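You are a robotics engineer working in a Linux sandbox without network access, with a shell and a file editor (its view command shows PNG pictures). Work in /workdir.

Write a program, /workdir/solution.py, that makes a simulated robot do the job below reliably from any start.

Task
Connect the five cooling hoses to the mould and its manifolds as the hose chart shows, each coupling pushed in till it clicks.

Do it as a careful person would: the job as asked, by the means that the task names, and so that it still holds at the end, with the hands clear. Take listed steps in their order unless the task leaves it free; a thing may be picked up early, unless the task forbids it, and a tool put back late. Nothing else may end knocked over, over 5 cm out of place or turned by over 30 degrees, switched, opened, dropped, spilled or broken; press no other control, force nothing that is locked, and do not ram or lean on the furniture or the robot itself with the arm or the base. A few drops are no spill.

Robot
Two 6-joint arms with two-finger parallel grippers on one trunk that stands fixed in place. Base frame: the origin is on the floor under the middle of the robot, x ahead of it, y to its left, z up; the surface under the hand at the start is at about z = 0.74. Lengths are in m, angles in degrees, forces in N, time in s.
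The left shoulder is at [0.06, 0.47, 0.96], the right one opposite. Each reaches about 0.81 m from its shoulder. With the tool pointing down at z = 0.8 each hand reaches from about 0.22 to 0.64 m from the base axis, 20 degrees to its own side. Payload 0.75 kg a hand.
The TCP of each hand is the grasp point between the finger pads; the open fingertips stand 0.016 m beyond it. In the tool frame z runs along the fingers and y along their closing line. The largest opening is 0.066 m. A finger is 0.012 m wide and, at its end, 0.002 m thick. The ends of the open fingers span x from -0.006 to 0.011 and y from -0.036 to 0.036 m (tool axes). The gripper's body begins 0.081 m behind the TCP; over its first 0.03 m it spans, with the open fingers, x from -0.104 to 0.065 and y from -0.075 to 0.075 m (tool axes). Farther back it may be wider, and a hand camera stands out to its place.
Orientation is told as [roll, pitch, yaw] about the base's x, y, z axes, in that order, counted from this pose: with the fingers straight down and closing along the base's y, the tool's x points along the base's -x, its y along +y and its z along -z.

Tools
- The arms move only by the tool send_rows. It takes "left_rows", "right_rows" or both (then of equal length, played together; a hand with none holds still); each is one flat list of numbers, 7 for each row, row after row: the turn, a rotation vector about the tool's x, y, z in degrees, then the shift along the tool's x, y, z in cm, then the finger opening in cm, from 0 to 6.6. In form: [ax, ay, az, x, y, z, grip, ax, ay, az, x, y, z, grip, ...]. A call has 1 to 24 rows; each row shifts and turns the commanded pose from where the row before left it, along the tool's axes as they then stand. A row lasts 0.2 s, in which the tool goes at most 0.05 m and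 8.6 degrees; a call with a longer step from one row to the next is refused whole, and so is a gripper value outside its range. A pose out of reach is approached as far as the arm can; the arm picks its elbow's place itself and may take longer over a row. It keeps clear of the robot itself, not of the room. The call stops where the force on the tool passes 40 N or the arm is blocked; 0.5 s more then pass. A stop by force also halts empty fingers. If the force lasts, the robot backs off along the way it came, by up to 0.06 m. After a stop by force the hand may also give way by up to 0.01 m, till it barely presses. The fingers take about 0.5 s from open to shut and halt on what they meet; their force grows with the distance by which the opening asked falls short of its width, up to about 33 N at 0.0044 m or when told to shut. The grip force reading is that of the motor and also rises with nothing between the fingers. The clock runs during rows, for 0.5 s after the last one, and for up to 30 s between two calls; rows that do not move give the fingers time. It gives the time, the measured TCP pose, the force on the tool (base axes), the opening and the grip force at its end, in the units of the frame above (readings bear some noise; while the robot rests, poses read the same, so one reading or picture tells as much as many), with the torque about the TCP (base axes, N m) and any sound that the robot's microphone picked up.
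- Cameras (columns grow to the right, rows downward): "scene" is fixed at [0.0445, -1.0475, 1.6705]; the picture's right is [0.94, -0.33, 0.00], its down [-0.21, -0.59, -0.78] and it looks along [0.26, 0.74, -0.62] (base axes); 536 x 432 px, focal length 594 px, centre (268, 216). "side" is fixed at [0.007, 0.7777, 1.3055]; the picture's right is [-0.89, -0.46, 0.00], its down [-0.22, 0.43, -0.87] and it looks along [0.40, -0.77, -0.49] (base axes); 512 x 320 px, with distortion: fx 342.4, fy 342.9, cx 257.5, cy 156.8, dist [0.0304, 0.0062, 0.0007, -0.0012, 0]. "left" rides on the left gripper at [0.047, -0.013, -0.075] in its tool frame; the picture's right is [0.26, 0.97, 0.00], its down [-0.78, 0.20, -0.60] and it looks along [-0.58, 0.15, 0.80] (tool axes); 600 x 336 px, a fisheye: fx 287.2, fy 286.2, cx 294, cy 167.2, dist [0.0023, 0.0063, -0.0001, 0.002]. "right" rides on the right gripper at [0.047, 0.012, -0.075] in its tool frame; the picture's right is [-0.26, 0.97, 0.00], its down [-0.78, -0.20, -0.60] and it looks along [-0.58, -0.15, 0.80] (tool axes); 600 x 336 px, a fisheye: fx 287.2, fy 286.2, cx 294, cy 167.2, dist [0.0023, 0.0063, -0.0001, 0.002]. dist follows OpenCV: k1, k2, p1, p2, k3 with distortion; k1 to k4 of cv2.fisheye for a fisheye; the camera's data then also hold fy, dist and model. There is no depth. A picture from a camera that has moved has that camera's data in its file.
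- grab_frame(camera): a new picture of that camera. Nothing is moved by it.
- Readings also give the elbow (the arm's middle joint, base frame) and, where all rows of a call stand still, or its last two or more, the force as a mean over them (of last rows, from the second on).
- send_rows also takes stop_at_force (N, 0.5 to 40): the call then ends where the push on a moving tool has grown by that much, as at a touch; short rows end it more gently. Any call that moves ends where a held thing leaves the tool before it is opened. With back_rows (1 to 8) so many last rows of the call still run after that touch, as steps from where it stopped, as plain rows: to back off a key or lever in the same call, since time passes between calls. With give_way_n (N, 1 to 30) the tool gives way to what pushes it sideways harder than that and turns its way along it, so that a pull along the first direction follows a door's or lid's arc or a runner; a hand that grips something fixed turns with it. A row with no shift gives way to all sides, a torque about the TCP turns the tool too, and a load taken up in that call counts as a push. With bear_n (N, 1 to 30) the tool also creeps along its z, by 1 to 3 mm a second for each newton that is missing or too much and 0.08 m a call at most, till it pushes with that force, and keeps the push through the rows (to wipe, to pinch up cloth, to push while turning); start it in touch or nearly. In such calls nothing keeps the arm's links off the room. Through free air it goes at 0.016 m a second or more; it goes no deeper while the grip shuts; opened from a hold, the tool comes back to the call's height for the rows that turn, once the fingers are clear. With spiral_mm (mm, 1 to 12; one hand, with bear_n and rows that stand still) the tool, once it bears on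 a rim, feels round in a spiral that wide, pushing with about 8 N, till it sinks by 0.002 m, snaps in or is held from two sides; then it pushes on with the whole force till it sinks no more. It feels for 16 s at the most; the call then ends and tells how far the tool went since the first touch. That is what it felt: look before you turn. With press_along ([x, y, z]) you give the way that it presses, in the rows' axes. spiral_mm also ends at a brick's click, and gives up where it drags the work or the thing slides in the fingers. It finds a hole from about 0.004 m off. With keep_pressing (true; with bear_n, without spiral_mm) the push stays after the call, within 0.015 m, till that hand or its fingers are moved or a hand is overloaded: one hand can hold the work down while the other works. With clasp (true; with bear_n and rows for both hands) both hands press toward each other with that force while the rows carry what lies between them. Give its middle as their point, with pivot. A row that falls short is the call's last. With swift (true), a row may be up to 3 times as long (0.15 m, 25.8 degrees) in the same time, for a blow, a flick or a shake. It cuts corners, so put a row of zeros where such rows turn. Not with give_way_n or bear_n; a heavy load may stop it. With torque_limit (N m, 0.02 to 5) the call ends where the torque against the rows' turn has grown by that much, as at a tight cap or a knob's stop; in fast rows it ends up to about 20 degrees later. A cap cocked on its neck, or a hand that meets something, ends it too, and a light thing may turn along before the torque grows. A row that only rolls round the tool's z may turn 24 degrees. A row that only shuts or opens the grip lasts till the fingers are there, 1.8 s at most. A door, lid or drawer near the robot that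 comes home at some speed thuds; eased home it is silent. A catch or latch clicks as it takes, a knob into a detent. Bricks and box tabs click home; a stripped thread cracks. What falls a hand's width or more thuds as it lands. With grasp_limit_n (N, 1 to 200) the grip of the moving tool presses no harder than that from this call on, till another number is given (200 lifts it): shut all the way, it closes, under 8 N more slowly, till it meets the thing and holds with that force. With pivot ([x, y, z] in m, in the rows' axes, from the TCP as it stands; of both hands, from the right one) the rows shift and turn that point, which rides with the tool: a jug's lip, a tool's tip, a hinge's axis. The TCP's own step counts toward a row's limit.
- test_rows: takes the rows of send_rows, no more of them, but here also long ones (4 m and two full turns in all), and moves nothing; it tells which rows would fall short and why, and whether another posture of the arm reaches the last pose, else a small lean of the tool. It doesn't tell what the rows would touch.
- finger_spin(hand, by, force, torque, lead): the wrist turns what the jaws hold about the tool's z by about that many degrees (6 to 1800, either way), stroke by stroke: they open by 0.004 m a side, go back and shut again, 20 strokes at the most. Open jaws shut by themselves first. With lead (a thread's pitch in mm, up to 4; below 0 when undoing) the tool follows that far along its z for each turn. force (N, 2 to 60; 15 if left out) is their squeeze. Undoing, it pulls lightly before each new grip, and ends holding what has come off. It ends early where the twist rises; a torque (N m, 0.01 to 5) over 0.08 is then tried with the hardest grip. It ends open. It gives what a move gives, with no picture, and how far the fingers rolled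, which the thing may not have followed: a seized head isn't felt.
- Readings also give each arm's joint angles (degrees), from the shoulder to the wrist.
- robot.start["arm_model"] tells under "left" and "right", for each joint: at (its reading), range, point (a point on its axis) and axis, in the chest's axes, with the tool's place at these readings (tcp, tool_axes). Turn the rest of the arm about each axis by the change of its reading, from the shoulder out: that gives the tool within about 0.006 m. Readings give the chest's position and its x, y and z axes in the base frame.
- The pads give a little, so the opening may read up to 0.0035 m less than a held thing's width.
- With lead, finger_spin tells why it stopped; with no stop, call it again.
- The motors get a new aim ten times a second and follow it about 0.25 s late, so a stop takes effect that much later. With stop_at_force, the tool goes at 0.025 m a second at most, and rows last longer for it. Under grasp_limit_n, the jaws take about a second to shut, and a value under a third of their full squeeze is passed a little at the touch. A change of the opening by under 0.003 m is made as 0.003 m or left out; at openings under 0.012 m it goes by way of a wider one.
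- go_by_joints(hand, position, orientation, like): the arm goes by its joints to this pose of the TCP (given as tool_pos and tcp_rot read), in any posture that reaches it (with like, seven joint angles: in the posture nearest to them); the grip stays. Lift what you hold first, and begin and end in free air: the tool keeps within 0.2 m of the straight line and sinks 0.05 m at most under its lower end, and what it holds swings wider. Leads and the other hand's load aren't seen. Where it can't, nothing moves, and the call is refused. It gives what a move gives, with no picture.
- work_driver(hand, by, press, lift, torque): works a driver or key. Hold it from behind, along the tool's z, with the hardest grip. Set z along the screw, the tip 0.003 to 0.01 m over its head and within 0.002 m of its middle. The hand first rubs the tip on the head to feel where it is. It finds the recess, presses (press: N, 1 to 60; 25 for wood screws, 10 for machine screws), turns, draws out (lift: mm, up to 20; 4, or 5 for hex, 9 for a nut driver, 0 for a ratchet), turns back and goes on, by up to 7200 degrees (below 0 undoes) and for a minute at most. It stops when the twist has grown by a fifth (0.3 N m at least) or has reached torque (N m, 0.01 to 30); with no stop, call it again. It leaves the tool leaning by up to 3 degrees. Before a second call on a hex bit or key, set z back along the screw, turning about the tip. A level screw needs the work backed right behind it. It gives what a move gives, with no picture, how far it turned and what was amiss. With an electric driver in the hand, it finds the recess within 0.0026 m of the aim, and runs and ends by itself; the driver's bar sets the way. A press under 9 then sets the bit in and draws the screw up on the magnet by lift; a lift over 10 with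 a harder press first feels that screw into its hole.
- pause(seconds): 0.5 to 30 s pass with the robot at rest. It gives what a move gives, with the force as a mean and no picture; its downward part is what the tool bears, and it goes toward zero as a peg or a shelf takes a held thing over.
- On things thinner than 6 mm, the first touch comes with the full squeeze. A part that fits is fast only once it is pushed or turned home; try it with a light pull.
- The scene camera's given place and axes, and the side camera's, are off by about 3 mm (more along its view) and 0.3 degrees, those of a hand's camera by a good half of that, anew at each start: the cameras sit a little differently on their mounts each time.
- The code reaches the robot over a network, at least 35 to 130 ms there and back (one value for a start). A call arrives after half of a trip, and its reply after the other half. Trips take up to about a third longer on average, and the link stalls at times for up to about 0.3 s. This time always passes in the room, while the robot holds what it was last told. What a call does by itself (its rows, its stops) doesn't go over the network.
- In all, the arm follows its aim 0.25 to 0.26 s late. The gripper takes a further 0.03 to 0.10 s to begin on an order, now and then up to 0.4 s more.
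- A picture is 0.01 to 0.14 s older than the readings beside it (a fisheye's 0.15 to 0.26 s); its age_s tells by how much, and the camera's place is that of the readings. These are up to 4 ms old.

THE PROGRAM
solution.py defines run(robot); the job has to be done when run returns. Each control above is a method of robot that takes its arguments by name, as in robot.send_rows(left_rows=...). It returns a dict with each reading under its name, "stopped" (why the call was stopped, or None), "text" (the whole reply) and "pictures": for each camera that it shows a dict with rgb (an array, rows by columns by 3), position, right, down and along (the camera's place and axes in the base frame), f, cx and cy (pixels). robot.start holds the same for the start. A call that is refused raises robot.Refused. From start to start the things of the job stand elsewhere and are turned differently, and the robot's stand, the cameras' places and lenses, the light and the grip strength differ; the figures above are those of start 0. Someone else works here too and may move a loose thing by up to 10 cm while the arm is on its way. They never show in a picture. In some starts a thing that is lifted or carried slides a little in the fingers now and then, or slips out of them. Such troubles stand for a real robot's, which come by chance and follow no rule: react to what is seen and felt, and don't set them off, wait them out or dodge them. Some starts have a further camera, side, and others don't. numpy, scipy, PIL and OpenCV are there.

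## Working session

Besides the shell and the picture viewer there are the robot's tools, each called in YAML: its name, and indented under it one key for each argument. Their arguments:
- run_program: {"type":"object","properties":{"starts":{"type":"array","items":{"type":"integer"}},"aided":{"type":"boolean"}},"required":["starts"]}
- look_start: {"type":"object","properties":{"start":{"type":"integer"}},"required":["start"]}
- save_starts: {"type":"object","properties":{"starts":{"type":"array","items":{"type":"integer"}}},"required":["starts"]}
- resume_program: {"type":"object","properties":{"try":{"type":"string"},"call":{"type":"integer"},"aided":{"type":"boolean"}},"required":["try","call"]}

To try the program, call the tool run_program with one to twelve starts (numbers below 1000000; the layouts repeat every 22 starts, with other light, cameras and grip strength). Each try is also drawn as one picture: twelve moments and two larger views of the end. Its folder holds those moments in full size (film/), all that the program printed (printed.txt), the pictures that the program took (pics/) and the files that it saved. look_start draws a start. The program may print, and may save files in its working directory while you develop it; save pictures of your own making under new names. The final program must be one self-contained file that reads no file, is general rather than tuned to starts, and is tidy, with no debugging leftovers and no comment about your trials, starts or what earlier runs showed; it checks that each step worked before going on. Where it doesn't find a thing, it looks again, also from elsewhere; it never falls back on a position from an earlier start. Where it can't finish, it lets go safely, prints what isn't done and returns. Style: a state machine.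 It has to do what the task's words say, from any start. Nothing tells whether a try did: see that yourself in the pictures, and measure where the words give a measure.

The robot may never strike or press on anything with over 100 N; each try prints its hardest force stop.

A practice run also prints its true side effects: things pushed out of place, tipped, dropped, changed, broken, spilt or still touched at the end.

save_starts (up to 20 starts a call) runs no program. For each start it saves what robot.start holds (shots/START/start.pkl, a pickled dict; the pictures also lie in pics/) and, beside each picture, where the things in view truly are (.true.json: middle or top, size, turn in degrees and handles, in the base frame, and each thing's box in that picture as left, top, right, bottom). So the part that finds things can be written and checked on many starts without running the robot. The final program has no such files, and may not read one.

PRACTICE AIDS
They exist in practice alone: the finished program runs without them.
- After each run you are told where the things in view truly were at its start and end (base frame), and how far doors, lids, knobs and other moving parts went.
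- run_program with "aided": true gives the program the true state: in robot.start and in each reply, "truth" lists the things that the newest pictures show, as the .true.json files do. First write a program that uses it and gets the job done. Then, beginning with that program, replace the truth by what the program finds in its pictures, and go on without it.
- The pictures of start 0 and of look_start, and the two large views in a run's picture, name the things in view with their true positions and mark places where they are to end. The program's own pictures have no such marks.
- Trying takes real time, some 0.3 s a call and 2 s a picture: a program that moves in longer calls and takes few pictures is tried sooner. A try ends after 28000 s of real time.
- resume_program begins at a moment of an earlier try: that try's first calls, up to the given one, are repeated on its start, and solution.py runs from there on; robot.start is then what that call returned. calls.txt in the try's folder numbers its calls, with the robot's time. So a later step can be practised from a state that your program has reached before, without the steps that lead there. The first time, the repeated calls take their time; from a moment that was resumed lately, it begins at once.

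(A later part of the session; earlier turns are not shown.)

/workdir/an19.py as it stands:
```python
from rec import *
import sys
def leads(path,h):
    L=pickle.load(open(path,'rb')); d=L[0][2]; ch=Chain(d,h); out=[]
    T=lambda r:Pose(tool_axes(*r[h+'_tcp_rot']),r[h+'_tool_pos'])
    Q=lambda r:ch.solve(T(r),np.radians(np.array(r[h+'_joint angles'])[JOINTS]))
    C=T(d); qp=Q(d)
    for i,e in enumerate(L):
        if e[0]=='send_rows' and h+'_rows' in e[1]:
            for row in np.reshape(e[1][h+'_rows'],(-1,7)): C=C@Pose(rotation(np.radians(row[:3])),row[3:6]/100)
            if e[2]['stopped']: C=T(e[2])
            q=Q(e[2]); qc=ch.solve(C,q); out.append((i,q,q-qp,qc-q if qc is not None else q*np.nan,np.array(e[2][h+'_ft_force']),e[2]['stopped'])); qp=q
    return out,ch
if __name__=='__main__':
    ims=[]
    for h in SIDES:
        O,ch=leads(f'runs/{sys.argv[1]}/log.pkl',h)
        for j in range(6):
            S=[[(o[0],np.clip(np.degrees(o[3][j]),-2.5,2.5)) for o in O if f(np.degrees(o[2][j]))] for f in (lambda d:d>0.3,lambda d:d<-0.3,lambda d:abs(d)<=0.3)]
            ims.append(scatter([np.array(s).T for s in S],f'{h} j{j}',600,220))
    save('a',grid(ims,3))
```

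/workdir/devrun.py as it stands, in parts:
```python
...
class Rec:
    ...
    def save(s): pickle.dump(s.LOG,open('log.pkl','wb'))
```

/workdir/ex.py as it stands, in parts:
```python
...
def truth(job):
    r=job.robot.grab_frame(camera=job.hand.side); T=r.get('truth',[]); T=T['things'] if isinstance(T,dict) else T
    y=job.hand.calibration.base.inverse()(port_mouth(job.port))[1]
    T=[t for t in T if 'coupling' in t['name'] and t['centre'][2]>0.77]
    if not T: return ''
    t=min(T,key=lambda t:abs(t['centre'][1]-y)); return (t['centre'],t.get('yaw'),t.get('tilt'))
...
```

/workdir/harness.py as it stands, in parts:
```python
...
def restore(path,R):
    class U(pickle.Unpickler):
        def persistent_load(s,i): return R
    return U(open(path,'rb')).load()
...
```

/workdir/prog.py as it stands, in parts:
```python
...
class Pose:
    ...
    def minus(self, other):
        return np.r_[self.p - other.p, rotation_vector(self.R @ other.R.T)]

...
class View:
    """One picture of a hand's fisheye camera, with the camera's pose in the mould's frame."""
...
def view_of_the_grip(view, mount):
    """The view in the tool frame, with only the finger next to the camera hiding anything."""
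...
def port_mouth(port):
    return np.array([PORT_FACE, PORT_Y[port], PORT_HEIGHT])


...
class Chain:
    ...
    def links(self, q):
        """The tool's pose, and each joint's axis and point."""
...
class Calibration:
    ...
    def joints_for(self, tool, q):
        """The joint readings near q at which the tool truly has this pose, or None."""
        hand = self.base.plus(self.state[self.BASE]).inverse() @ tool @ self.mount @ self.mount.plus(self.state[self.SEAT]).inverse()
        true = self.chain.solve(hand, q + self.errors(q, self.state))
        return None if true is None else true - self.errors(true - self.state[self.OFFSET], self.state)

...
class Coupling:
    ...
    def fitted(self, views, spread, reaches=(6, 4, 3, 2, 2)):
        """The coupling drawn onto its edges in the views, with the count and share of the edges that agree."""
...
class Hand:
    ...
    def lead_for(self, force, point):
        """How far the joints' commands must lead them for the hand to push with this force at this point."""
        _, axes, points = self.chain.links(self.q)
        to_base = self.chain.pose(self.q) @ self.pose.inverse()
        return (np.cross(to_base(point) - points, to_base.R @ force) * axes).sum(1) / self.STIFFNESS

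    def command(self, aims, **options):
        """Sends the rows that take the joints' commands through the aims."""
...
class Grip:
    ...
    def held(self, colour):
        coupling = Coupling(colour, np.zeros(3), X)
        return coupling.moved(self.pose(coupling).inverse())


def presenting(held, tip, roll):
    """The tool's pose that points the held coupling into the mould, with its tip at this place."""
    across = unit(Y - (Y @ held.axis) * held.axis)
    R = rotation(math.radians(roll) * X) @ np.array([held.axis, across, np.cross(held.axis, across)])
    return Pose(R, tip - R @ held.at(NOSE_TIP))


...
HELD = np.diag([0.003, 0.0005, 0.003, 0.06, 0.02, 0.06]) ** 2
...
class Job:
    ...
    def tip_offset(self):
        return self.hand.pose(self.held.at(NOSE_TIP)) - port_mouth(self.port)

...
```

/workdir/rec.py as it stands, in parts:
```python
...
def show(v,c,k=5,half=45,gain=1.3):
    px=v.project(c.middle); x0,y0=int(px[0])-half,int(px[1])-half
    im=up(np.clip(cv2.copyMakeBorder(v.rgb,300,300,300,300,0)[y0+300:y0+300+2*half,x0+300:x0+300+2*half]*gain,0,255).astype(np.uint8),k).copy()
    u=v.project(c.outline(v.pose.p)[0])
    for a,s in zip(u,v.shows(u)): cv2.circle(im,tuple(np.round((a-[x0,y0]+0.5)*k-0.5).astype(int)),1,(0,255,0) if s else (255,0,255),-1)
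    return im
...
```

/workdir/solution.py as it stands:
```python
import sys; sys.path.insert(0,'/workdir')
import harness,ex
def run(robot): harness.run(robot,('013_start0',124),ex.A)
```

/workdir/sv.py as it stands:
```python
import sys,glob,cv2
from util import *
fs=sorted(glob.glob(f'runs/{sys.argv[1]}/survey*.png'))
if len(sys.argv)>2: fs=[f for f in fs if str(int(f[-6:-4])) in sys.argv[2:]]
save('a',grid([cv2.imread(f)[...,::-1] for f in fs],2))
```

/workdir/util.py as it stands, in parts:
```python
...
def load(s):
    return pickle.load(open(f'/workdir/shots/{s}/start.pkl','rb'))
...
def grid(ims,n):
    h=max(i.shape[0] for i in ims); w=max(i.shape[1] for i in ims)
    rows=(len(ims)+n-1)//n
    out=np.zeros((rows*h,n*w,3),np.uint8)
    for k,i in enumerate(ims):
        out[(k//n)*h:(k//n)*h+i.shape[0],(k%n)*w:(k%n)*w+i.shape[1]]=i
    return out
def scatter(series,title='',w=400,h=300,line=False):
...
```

View /workdir/tmp/a.png

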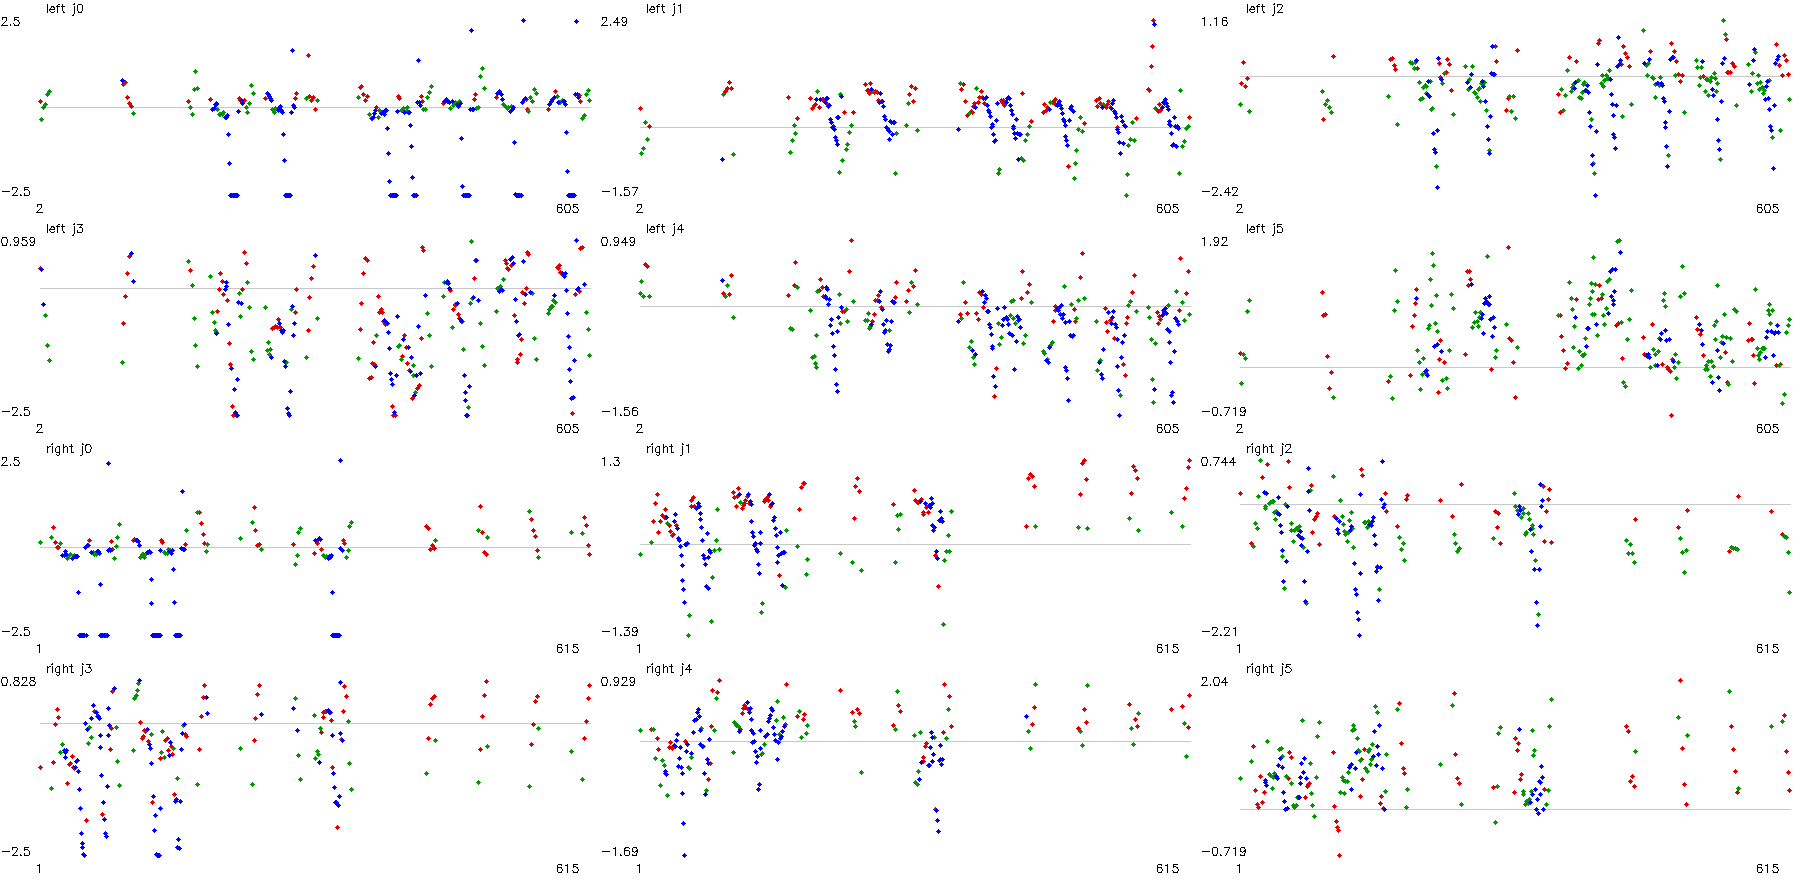

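```bash
cd /workdir; cat > an20.py <<'E'
from an19 import *
ims=[];ims2=[]
for h in SIDES:
    path=f'runs/{sys.argv[1]}/log.pkl'
    O,ch=leads(path,h); L=pickle.load(open(path,'rb')); T=[]
    for o in O:
        pose,axes,points=ch.links(o[1]); J=np.concatenate([np.cross(axes, pose.p - points), axes], 1).T
        r=L[o[0]][2]; T.append(-J.T@np.r_[r.get(h+'_mean force',r[h+'_ft_force']),r[h+'_torque']])
    T=np.array(T); Ld=np.array([o[3] for o in O]); dq=np.array([o[2] for o in O])
    ok=(np.abs(dq).max(1)<0.05)[1:]&np.array([not o[5] for o in O])[1:]
    for j in range(6):
        a,b=np.degrees(np.diff(Ld[:,j])[ok]),np.diff(T[:,j])[ok]; k=(a@b)/(a@a)
        ims.append(scatter([(a,b)],f'{h} j{j} K={k*57.3:.0f} res {np.std(b-k*a)/k:.2f} deg',300,220))
        free=np.abs(dq).max(1)>0.05
        ims2.append(scatter([(np.clip(np.degrees(dq[free,j]),-5,5),T[free,j])],f'{h} j{j} tau vs dq',300,220))
save('a',grid(ims+ims2,6))
E
python3 an20.py 013_start0
```

```text
(no output)
```

View /workdir/tmp/a.png

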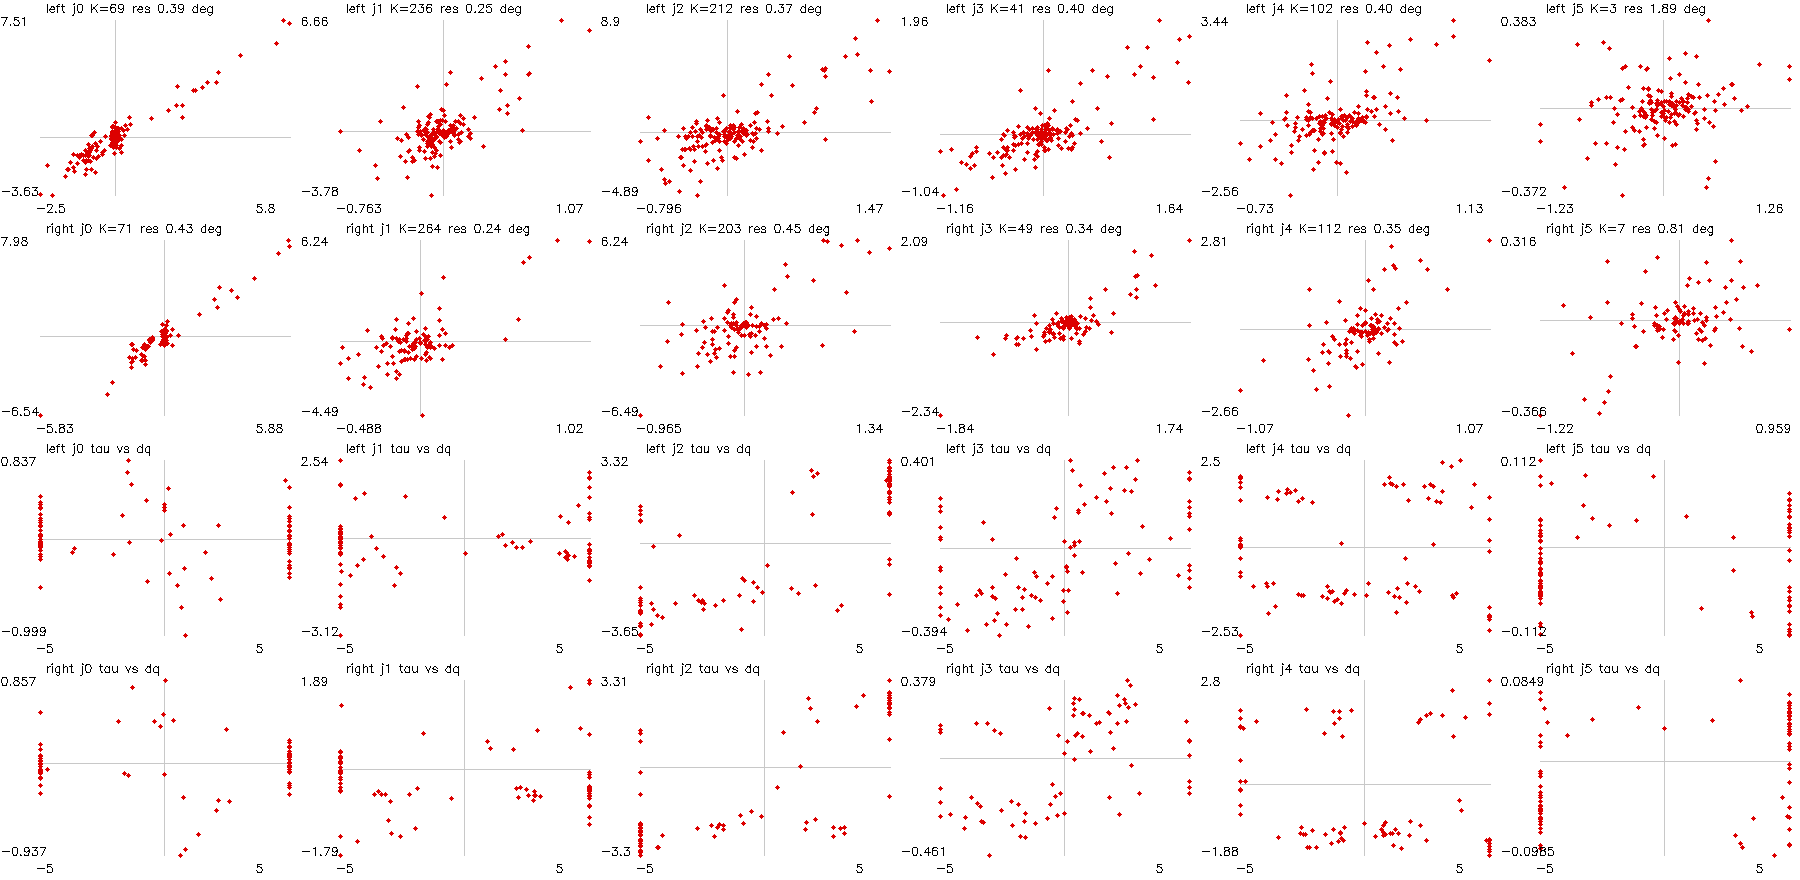

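```bash
cd /workdir; cat >> ex.py <<'E'
def B(job,zt=0.0005):
    hand=job.hand; mouth=port_mouth(job.port); away=-Y if hand.side=='left' else Y
    q0=hand.q; print(truth(job))
    ideal=lambda d:presenting(job.held,mouth+[d,0,zt],job.roll)
    way=hand.calibration.joints_for(ideal(0.01),q0)-hand.calibration.joints_for(ideal(0),q0)
    play=np.clip(way*300,-1,1)*hand.PLAY; trim=np.zeros(6); fz=0
    for F in (3,6,9,12,15,18,21,24,26,28,30):
        t=job.tip_offset(); q=hand.calibration.joints_for(presenting(job.held,mouth+[t[0],t[1],t[2]],job.roll),hand.q)
        trim=np.clip(trim+0.4*(q-hand.q),-0.02,0.02); fz=np.clip(fz-1.5e3*(t[2]-zt),-8,8)
        for aside in np.arange(0,0.8,0.025):
            aim=q+trim+play+hand.lead_for(F*(X+aside*away)+(fz-0.1*F)*Z,mouth)
            if np.linalg.norm(hand.chain.pose(aim+hand.SAG).p-hand.chain.pose(hand.q).p)<0.068: break
        st=hand.command([aim])
        print('%d/%.0f/%.1f'%(F,F*aside,fz-0.1*F),job.tip_offset()*1e3,hand.force,np.degrees(trim),np.degrees(hand.pose.minus(ideal(0))[3:]),hand.heard,truth(job),(st or '')[:30])
        if hand.heard or st: break
E
sed -i 's/ex.A/ex.B/' solution.py
```

```text
(no output)
```

resume_program:
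  try: "013_start0"
  call: 124
  aided: true

```text
start 0: the program ran to its end; ended at 168 s after 19 calls; force stops 0; side effects: wh plug3b is still touched; picture: runs/015_start0/film.png
truly, at the start (base frame, m): blue hose middle [0.402, 0.433, 0.745]; blue coupling middle [0.528, 0.422, 0.748], turned -123.0 degrees; blue coupling middle [0.463, 0.322, 0.748], turned -123.0 degrees; blue hose middle [0.323, 0.094, 0.745]; blue coupling middle [0.439, 0.144, 0.748], turned -95.0 degrees; blue coupling middle [0.428, 0.025, 0.748], turned -95.0 degrees; black hose middle [0.297, 0.005, 0.748]; black coupling middle [0.414, 0.054, 0.748], turned -93.0 degrees; black coupling middle [0.404, -0.058, 0.748], turned -93.0 degrees; red hose middle [0.319, -0.171, 0.745]; red coupling middle [0.437, -0.126, 0.748], turned -97.0 degrees; red coupling middle [0.421, -0.245, 0.748], turned -97.0 degrees; red hose middle [0.372, -0.422, 0.745]; red coupling middle [0.474, -0.347, 0.748], turned -82.0 degrees; red coupling middle [0.49, -0.466, 0.748], turned -82.0 degrees
truly, at the end (base frame, m): blue hose middle [0.402, 0.433, 0.745]; blue coupling middle [0.528, 0.422, 0.748], turned -123.0 degrees; blue coupling middle [0.463, 0.322, 0.748], turned -123.0 degrees; blue hose middle [0.323, 0.094, 0.745]; blue coupling middle [0.439, 0.144, 0.748], turned -95.0 degrees; blue coupling middle [0.428, 0.025, 0.748], turned -95.0 degrees; black hose middle [0.366, -0.033, 0.765]; black coupling middle [0.423, 0.067, 0.749], turned -73.0 degrees; black coupling middle [0.513, -0.067, 0.79], turned -91.0 degrees; red hose middle [0.374, -0.194, 0.761]; red coupling middle [0.446, -0.114, 0.748], turned -79.0 degrees; red coupling middle [0.513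, -0.215, 0.79], turned -89.0 degrees; red hose middle [0.372, -0.422, 0.745]; red coupling middle [0.474, -0.347, 0.748], turned -82.0 degrees; red coupling middle [0.49, -0.466, 0.748], turned -82.0 degrees
([0.5, -0.216, 0.789], -90.0, 90)
3/0/1.2 [ 1.4 -0.5  0.1] [-6.9 -1.4  5.5] [ 0.   0.   0.  -0.1 -0.   0.2] [-0.2 -0.1  0.2]  ([0.5, -0.216, 0.789], -90.0, 90) 
6/0/1.5 [3.  0.3 1.1] [-12.1  -2.8   1.8] [ 0.   0.   0.  -0.1 -0.   0.3] [ 0.1 -0.3  0.1]  ([0.502, -0.215, 0.79], -90.0, 90) 
9/0/0.2 [5.2 0.5 1.1] [-14.5  -3.    3.9] [ 0.   0.  -0.1  0.2  0.1  0.1] [ 0.  -0.1 -0.1]  ([0.504, -0.215, 0.79], -90.0, 90) 
12/0/-1.0 [8.  0.3 1.3] [-11.9   1.3   1.4] [-0.   0.  -0.1  0.2  0.1 -0. ] [ 0.  -0.1  0.3]  ([0.507, -0.215, 0.79], -89.0, 90) 
15/0/-2.5 [9.1 0.4 1. ] [-16.5   0.6   4.5] [ 0.   0.1 -0.2  0.3  0.3  0.1] [-0.1 -0.1  0.3]  ([0.508, -0.215, 0.79], -89.0, 90) 
18/0/-3.5 [9.6 0.5 0.9] [-23.2  -1.7   4. ] [ 0.   0.1 -0.2  0.3  0.3  0.1] [ 0.1  0.  -0.2]  ([0.508, -0.215, 0.79], -90.0, 90) 
21/0/-4.4 [10.1  0.5  1. ] [-21.5   1.4   4.7] [ 0.   0.1 -0.2  0.3  0.3  0.1] [0.  0.1 0.3]  ([0.509, -0.215, 0.79], -89.0, 90) 
24/0/-5.4 [10.8  0.4  0.9] [-28.3  -1.5   4.6] [ 0.1  0.1 -0.2  0.2  0.4  0.3] [-0.1  0.1  0.3]  ([0.509, -0.215, 0.79], -89.0, 90) 
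26/0/-6.2 [14.6  0.6  1.1] [-21.5   3.4   1.1] [ 0.1  0.1 -0.2  0.1  0.4  0.6] [ 0.  -0.1  0.2] snap ([0.513, -0.215, 0.79], -89.0, 90) 
real 12 s
```

```bash
cd /workdir; python3 sv.py 013_start9; grep -E "move|PRINT|blue|shut" runs/013_start9/notes.txt | cut -c1-150; sed -n '/^\[473/,/^\[487/p' runs/013_start9/notes.txt | cut -c1-120
```

```text
[23] move left black [-103.6   69.4    8. ] 2 {'lean': 25, 'roll': 0, 'place': -0.006, 'opening': 0.034}
[31]   shut 0.0145 [-0.4 -0.5  1.5]
[102]    blue 30.5 ['27.5', '28.2']
[102] move right red [ -92.9 -216.9    8. ] C {'lean': 25, 'roll': 0, 'place': -0.006, 'opening': 0.034}
[110]   shut 0.0145 [0.8 1.7 0.7]
[183]    blue 30.4 ['27.5', '28.2']
[183] move left blue [-120.   131.1    8. ] 3 {'lean': 25, 'roll': 0, 'place': -0.006, 'opening': 0.034}
[191]   shut 0.0145 [-0.6 -0.5  1.5]
[216] PRINT Setback: the coupling did not click
[241]    blue 33.6 ['27.6', '28.7']
[241] move left blue [-102.9  239.5    8. ] B {'lean': 25, 'roll': 0, 'place': -0.006, 'opening': 0.034}
[250]   shut 0.0145 [ 1.2 -2.4  1.5]
[348]    blue 33.8 ['28.3', '27.5']
[348] move left blue [-104.1   25.5    8. ] 3 {'lean': 25, 'roll': 0, 'place': -0.006, 'opening': 0.034}
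[356]   shut 0.0145 [ 1.4 -0.5  1.7]
[405]    blue 34.9 ['27.0', '27.6']
[405] move left blue [-53.4 405.9   8. ] A {'lean': 25, 'roll': -8, 'place': -0.006, 'opening': 0.034}
[413]   shut 0.0145 [2.4 4.1 1.9]
[438] PRINT Setback: the coupling did not click
[464]    blue 15.7 ['27.7', '27.6']
[464] move left blue [-104.6  260.4   22.5] 1 {'lean': 33, 'roll': 0, 'place': -0.006, 'opening': 0.034}
[472]   shut 0.0145 [0.9 2.  0.1]
[538] PRINT Setback: the coupling did not click
[563]    blue 28.1 ['27.8', '26.8']
[563] move left black [-86.5 -55.4   8. ] 5 {'lean': 25, 'roll': 0, 'place': -0.006, 'opening': 0.034}
[572]   shut 0.0145 [0.7 1.9 1.7]
[643] PRINT Setback: the coupling did not click
[668]    blue 27.5 ['27.3', '27.3']
[668] move left blue [-110.   186.1    8. ] A {'lean': 25, 'roll': 0, 'place': -0.01, 'opening': 0.0235}
[677]   shut 0.0145 [ 0.8 -0.3  1.2]
[725] PRINT Setback: the coupling did not click
[729] PRINT Setback: the left hand was stopped: stopped in row 3 (left hand): the force on the tool passed its limit at 42 N (the readings are from af
[731] PRINT Not connected: A, 1, 4, 5, 6, D
[473] -- aim
[474]   held [-1.3  0.4 14.3] [-0.848 -0.006  0.531] 21 0.51 mould 92
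[475]   tip [-21.5  -0.3  -2.4] [ 1.    -0.001 -0.001]
[477]   held [-1.1  0.5 14.2] [-0.84  -0.01   0.542] 19 0.44 mould 94
[477]   tip [-16.3  -2.3  -1.4]
[478]   tip [-10.5  -0.7  -0.4]
[480]   held [-2.1  0.7 15.1] [-0.855 -0.009  0.519] 19 0.43 mould 89
[480]   tip [-5.4 -1.5  1.2]
[481]   tip [-4.8 -1.8  0.9]
[482]   tip [-1.8 -0.3  0.3]
[483]   tip [ 0.6  0.4 -0.2]
[484]   tip [ 1.1 -0.3  0.1]
[484] -- push
[485]   press 3/0.0 [3.9 2.3 0.8] [-6.3  4.3  1.9]  
[486]   press 6/0.0 [4.  2.1 0.7] [-10.2   1.9   2.6]  
[487]   press 10/0.0 [4.  1.9 0.5] [-16.8   6.    1.9]  
```

View /workdir/tmp/a.png

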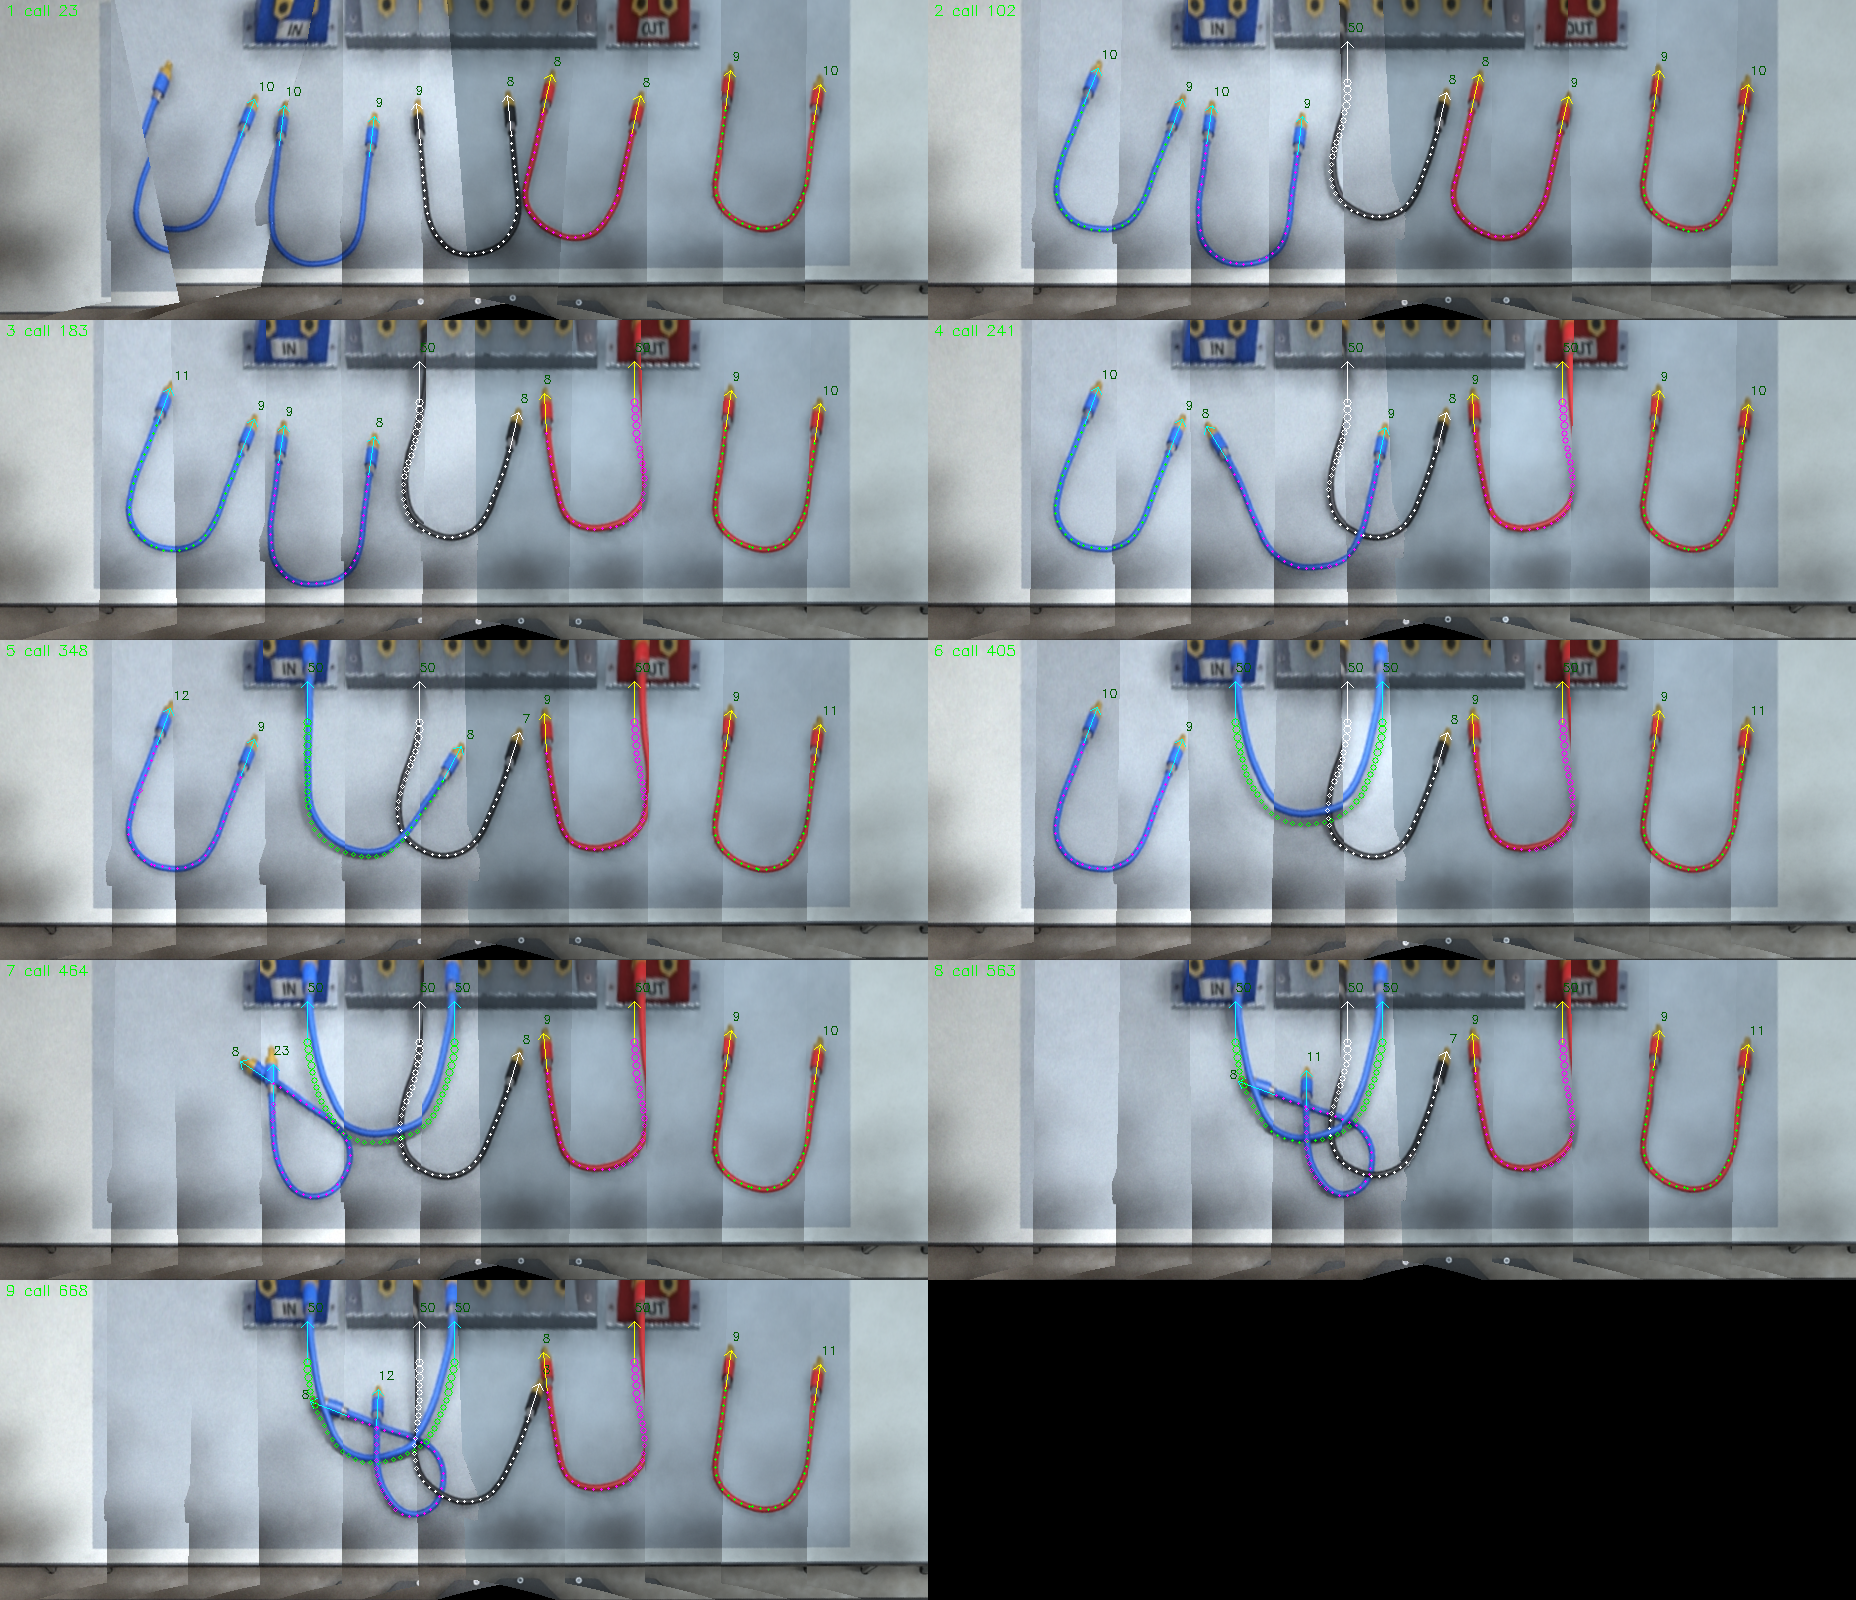

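```bash
cd /workdir; cat > hv.py <<'E'
# hv.py RUN STATECALL call call ... : in-hand close-ups with the fitted outline
import sys,harness
from rec import *
run=sys.argv[1]; L=pickle.load(open(f'runs/{run}/log.pkl','rb')); ims=[]
import glob,os
S=sorted(int(os.path.basename(f)[:-4]) for f in glob.glob(f'runs/{run}/states/*.pkl')); base=S[0]
for c in map(int,sys.argv[2:]):
    s=min(x for x in S if x>=c); job,_=harness.restore(f'runs/{run}/states/{s}.pkl',None); h=job.hand
    if job.held is None: job,_=harness.restore(f'runs/{run}/states/{max(x for x in S if x<c)}.pkl',None); h=job.hand
    v=view_of_the_grip(View(L[c-base][2]['pictures'][h.side],h.side,0.0145,h.white),h.calibration.mount)
    t=job.held.fitted([v],HELD); ims.append(show(v,t,4,70,1.5)); print(c,t.middle*1e3,t.axis,t.agree,t.share)
save('a',grid(ims,3))
E
python3 hv.py 013_start9 474 480 506 365 422 686; sed -n '/^\[677/,/^\[691/p' runs/013_start9/notes.txt | cut -c1-120
```

```text
474 [-2.7  0.9 16.5] [-0.9 -0.   0.5] 26 0.5777777777777777
480 [-2.4  0.8 15.6] [-0.9 -0.   0.5] 20 0.45454545454545453
[677]   shut 0.0145 [ 0.8 -0.3  1.2]
[677] -- carry
[678] -- aim
[679]   held [-4.6  0.2 15.3] [-0.903  0.015  0.429] 14 0.34 mould 83
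[680]   tip [-25.3  -4.7  -3. ] [ 1.    -0.004 -0.002]
[682]   held [-4.   0.3 14.3] [-0.906  0.018  0.424] 12 0.29 mould 70
[682]   tip [-19.1  -4.3  -1.3]
[683]   tip [-13.1  -4.1  -1.6]
[685]   held [-4.7  0.2 15.6] [-0.912  0.024  0.409] 12 0.29 mould 65
[685]   tip [-8.6 -5.  -2.1]
[686]   tip [-5.7 -5.4 -2.9]
[687]   tip [-3.5 -5.9 -2.5]
[688]   tip [-1.9 -6.4 -2.7]
[689]   tip [-0.3 -7.2 -3.1]
[689] -- push
[690]   press 3/0.0 [-1.7 -7.4 -3.6] [-13.1  -2.    1.2]  
[691]   press 2/0.0 [-2.9 -7.3 -4.3] [-10.8  -2.3   0. ]  Traceback (most recent call last):
  File "/workdir/hv.py", line 10, in <module>
    v=view_of_the_grip(View(L[c-base][2]['pictures'][h.side],h.side,0.0145,h.white),h.calibration.mount)
                            ~~~~~~~~~~~~~~~~~~~~~~~~^^^^^^^^
KeyError: 'left'
```

View /workdir/tmp/a.png

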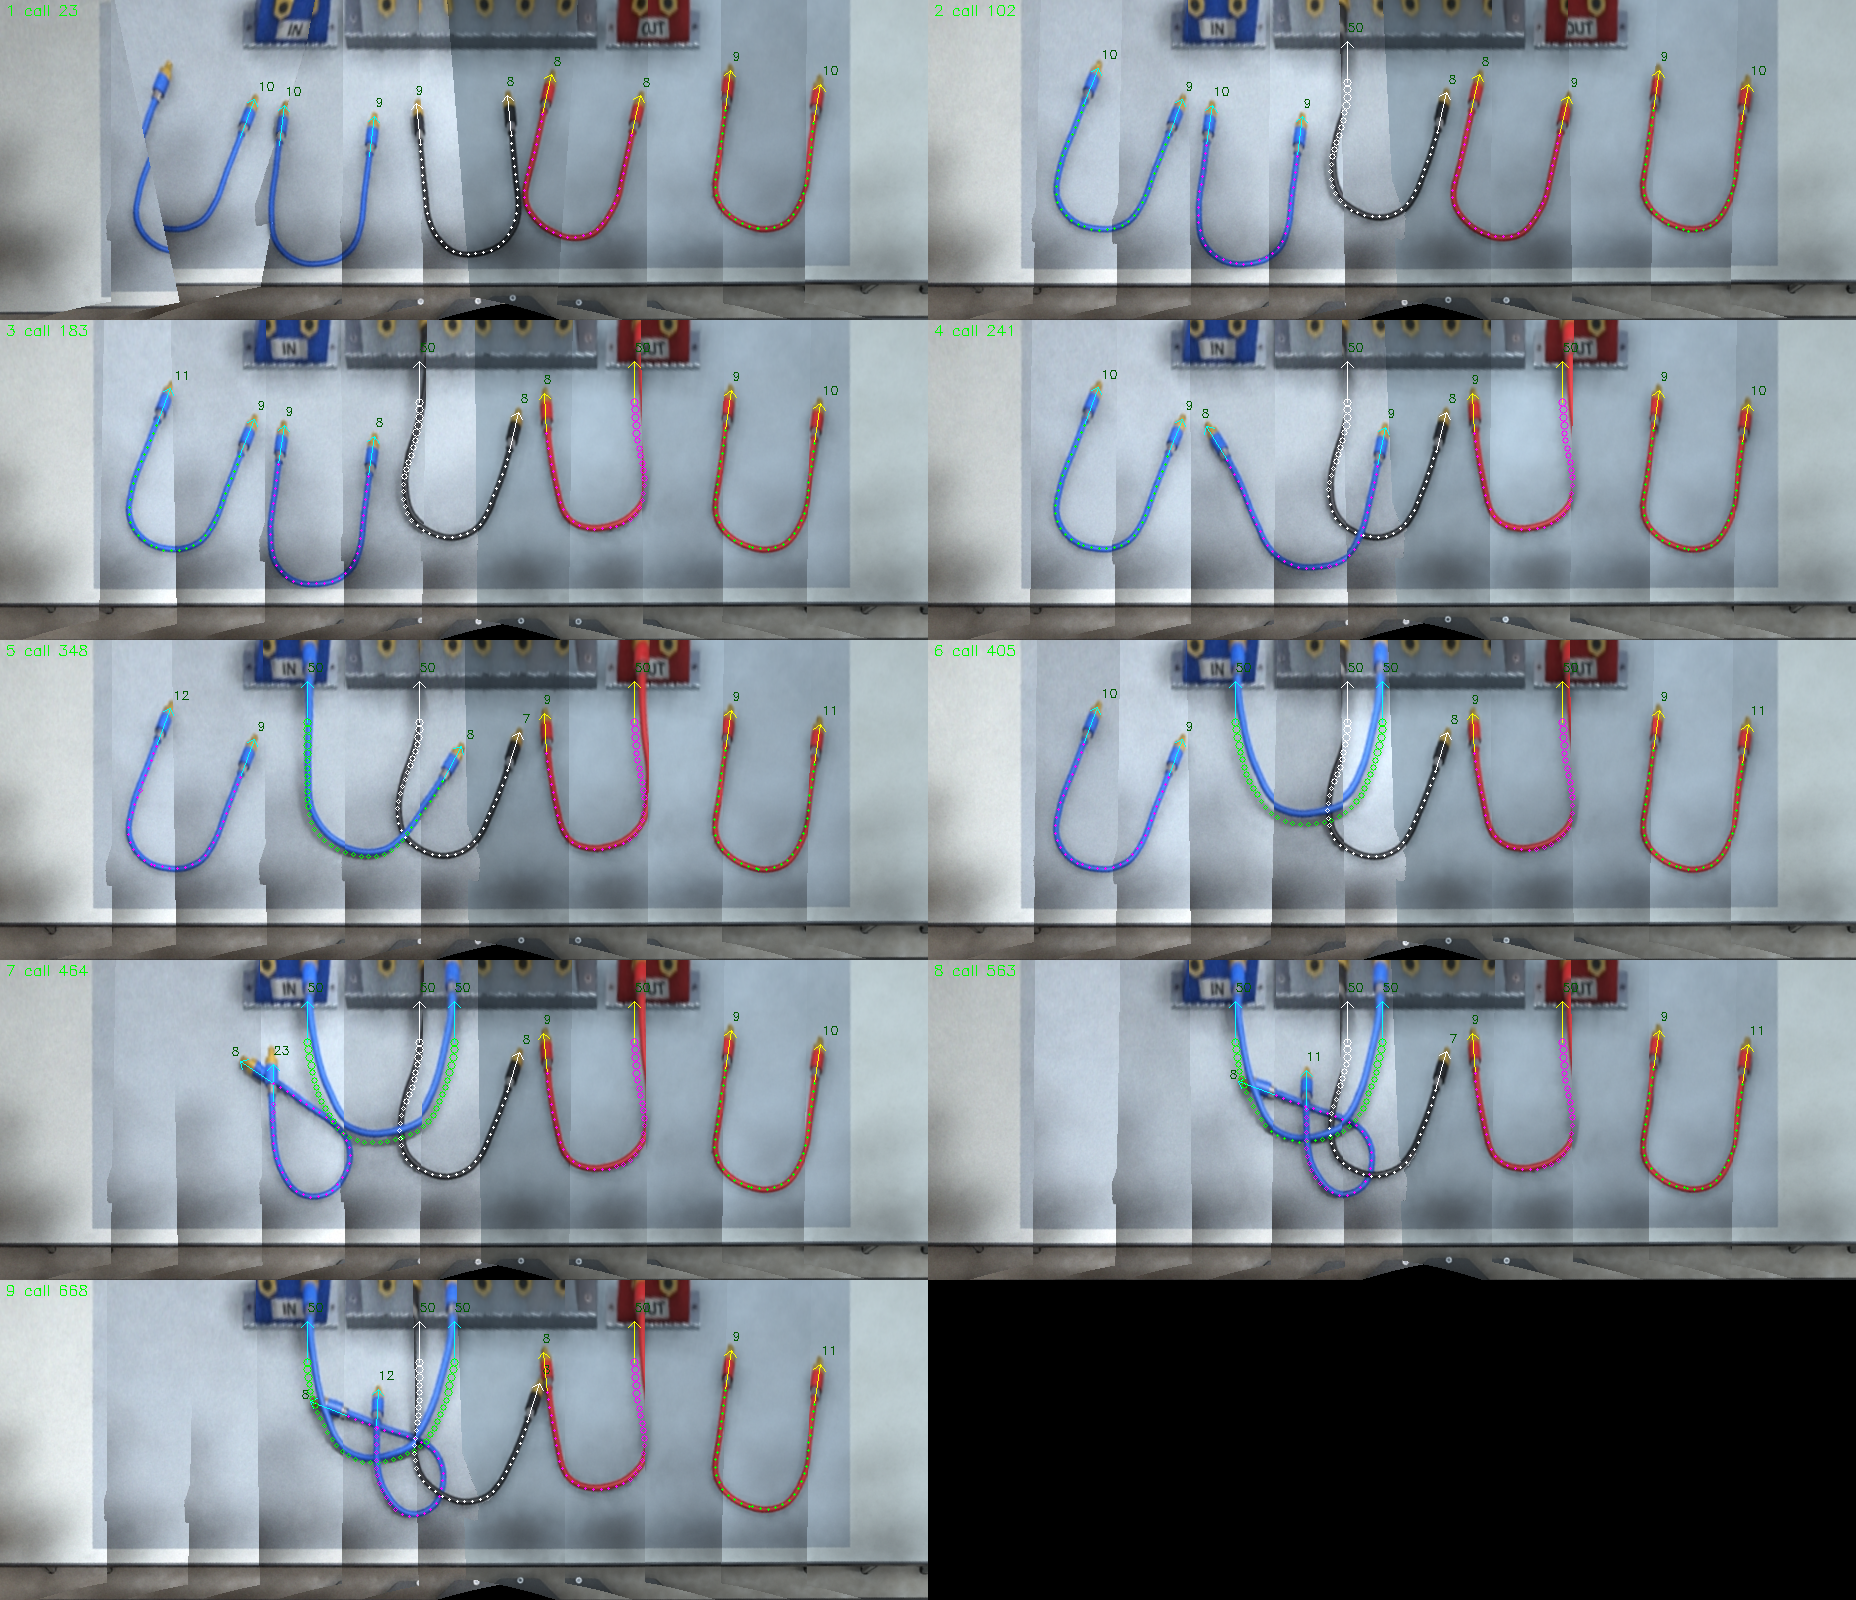

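```bash
cd /workdir; rm -f tmp/a.png; sed -i "s/^    s=min(x for x in S if x>=c)/    while L[c-base][0]!='grab_frame': c-=1\n    s=min(x for x in S if x>=c)/" hv.py; python3 hv.py 013_start9 474 480 506 365 422 686
```

```text
474 [-2.7  0.9 16.5] [-0.9 -0.   0.5] 26 0.5777777777777777
480 [-2.4  0.8 15.6] [-0.9 -0.   0.5] 20 0.45454545454545453
505 [-2.5  0.8 16.3] [-0.9 -0.   0.5] 26 0.5909090909090909
364 [-0.3  0.2 11.7] [-0.9 -0.   0.4] 21 0.4883720930232558
421 [ 0.7  0.1 12.9] [-0.9  0.   0.4] 20 0.47619047619047616
685 [-4.9  0.2 15.9] [-0.9  0.   0.4] 10 0.23809523809523808
```

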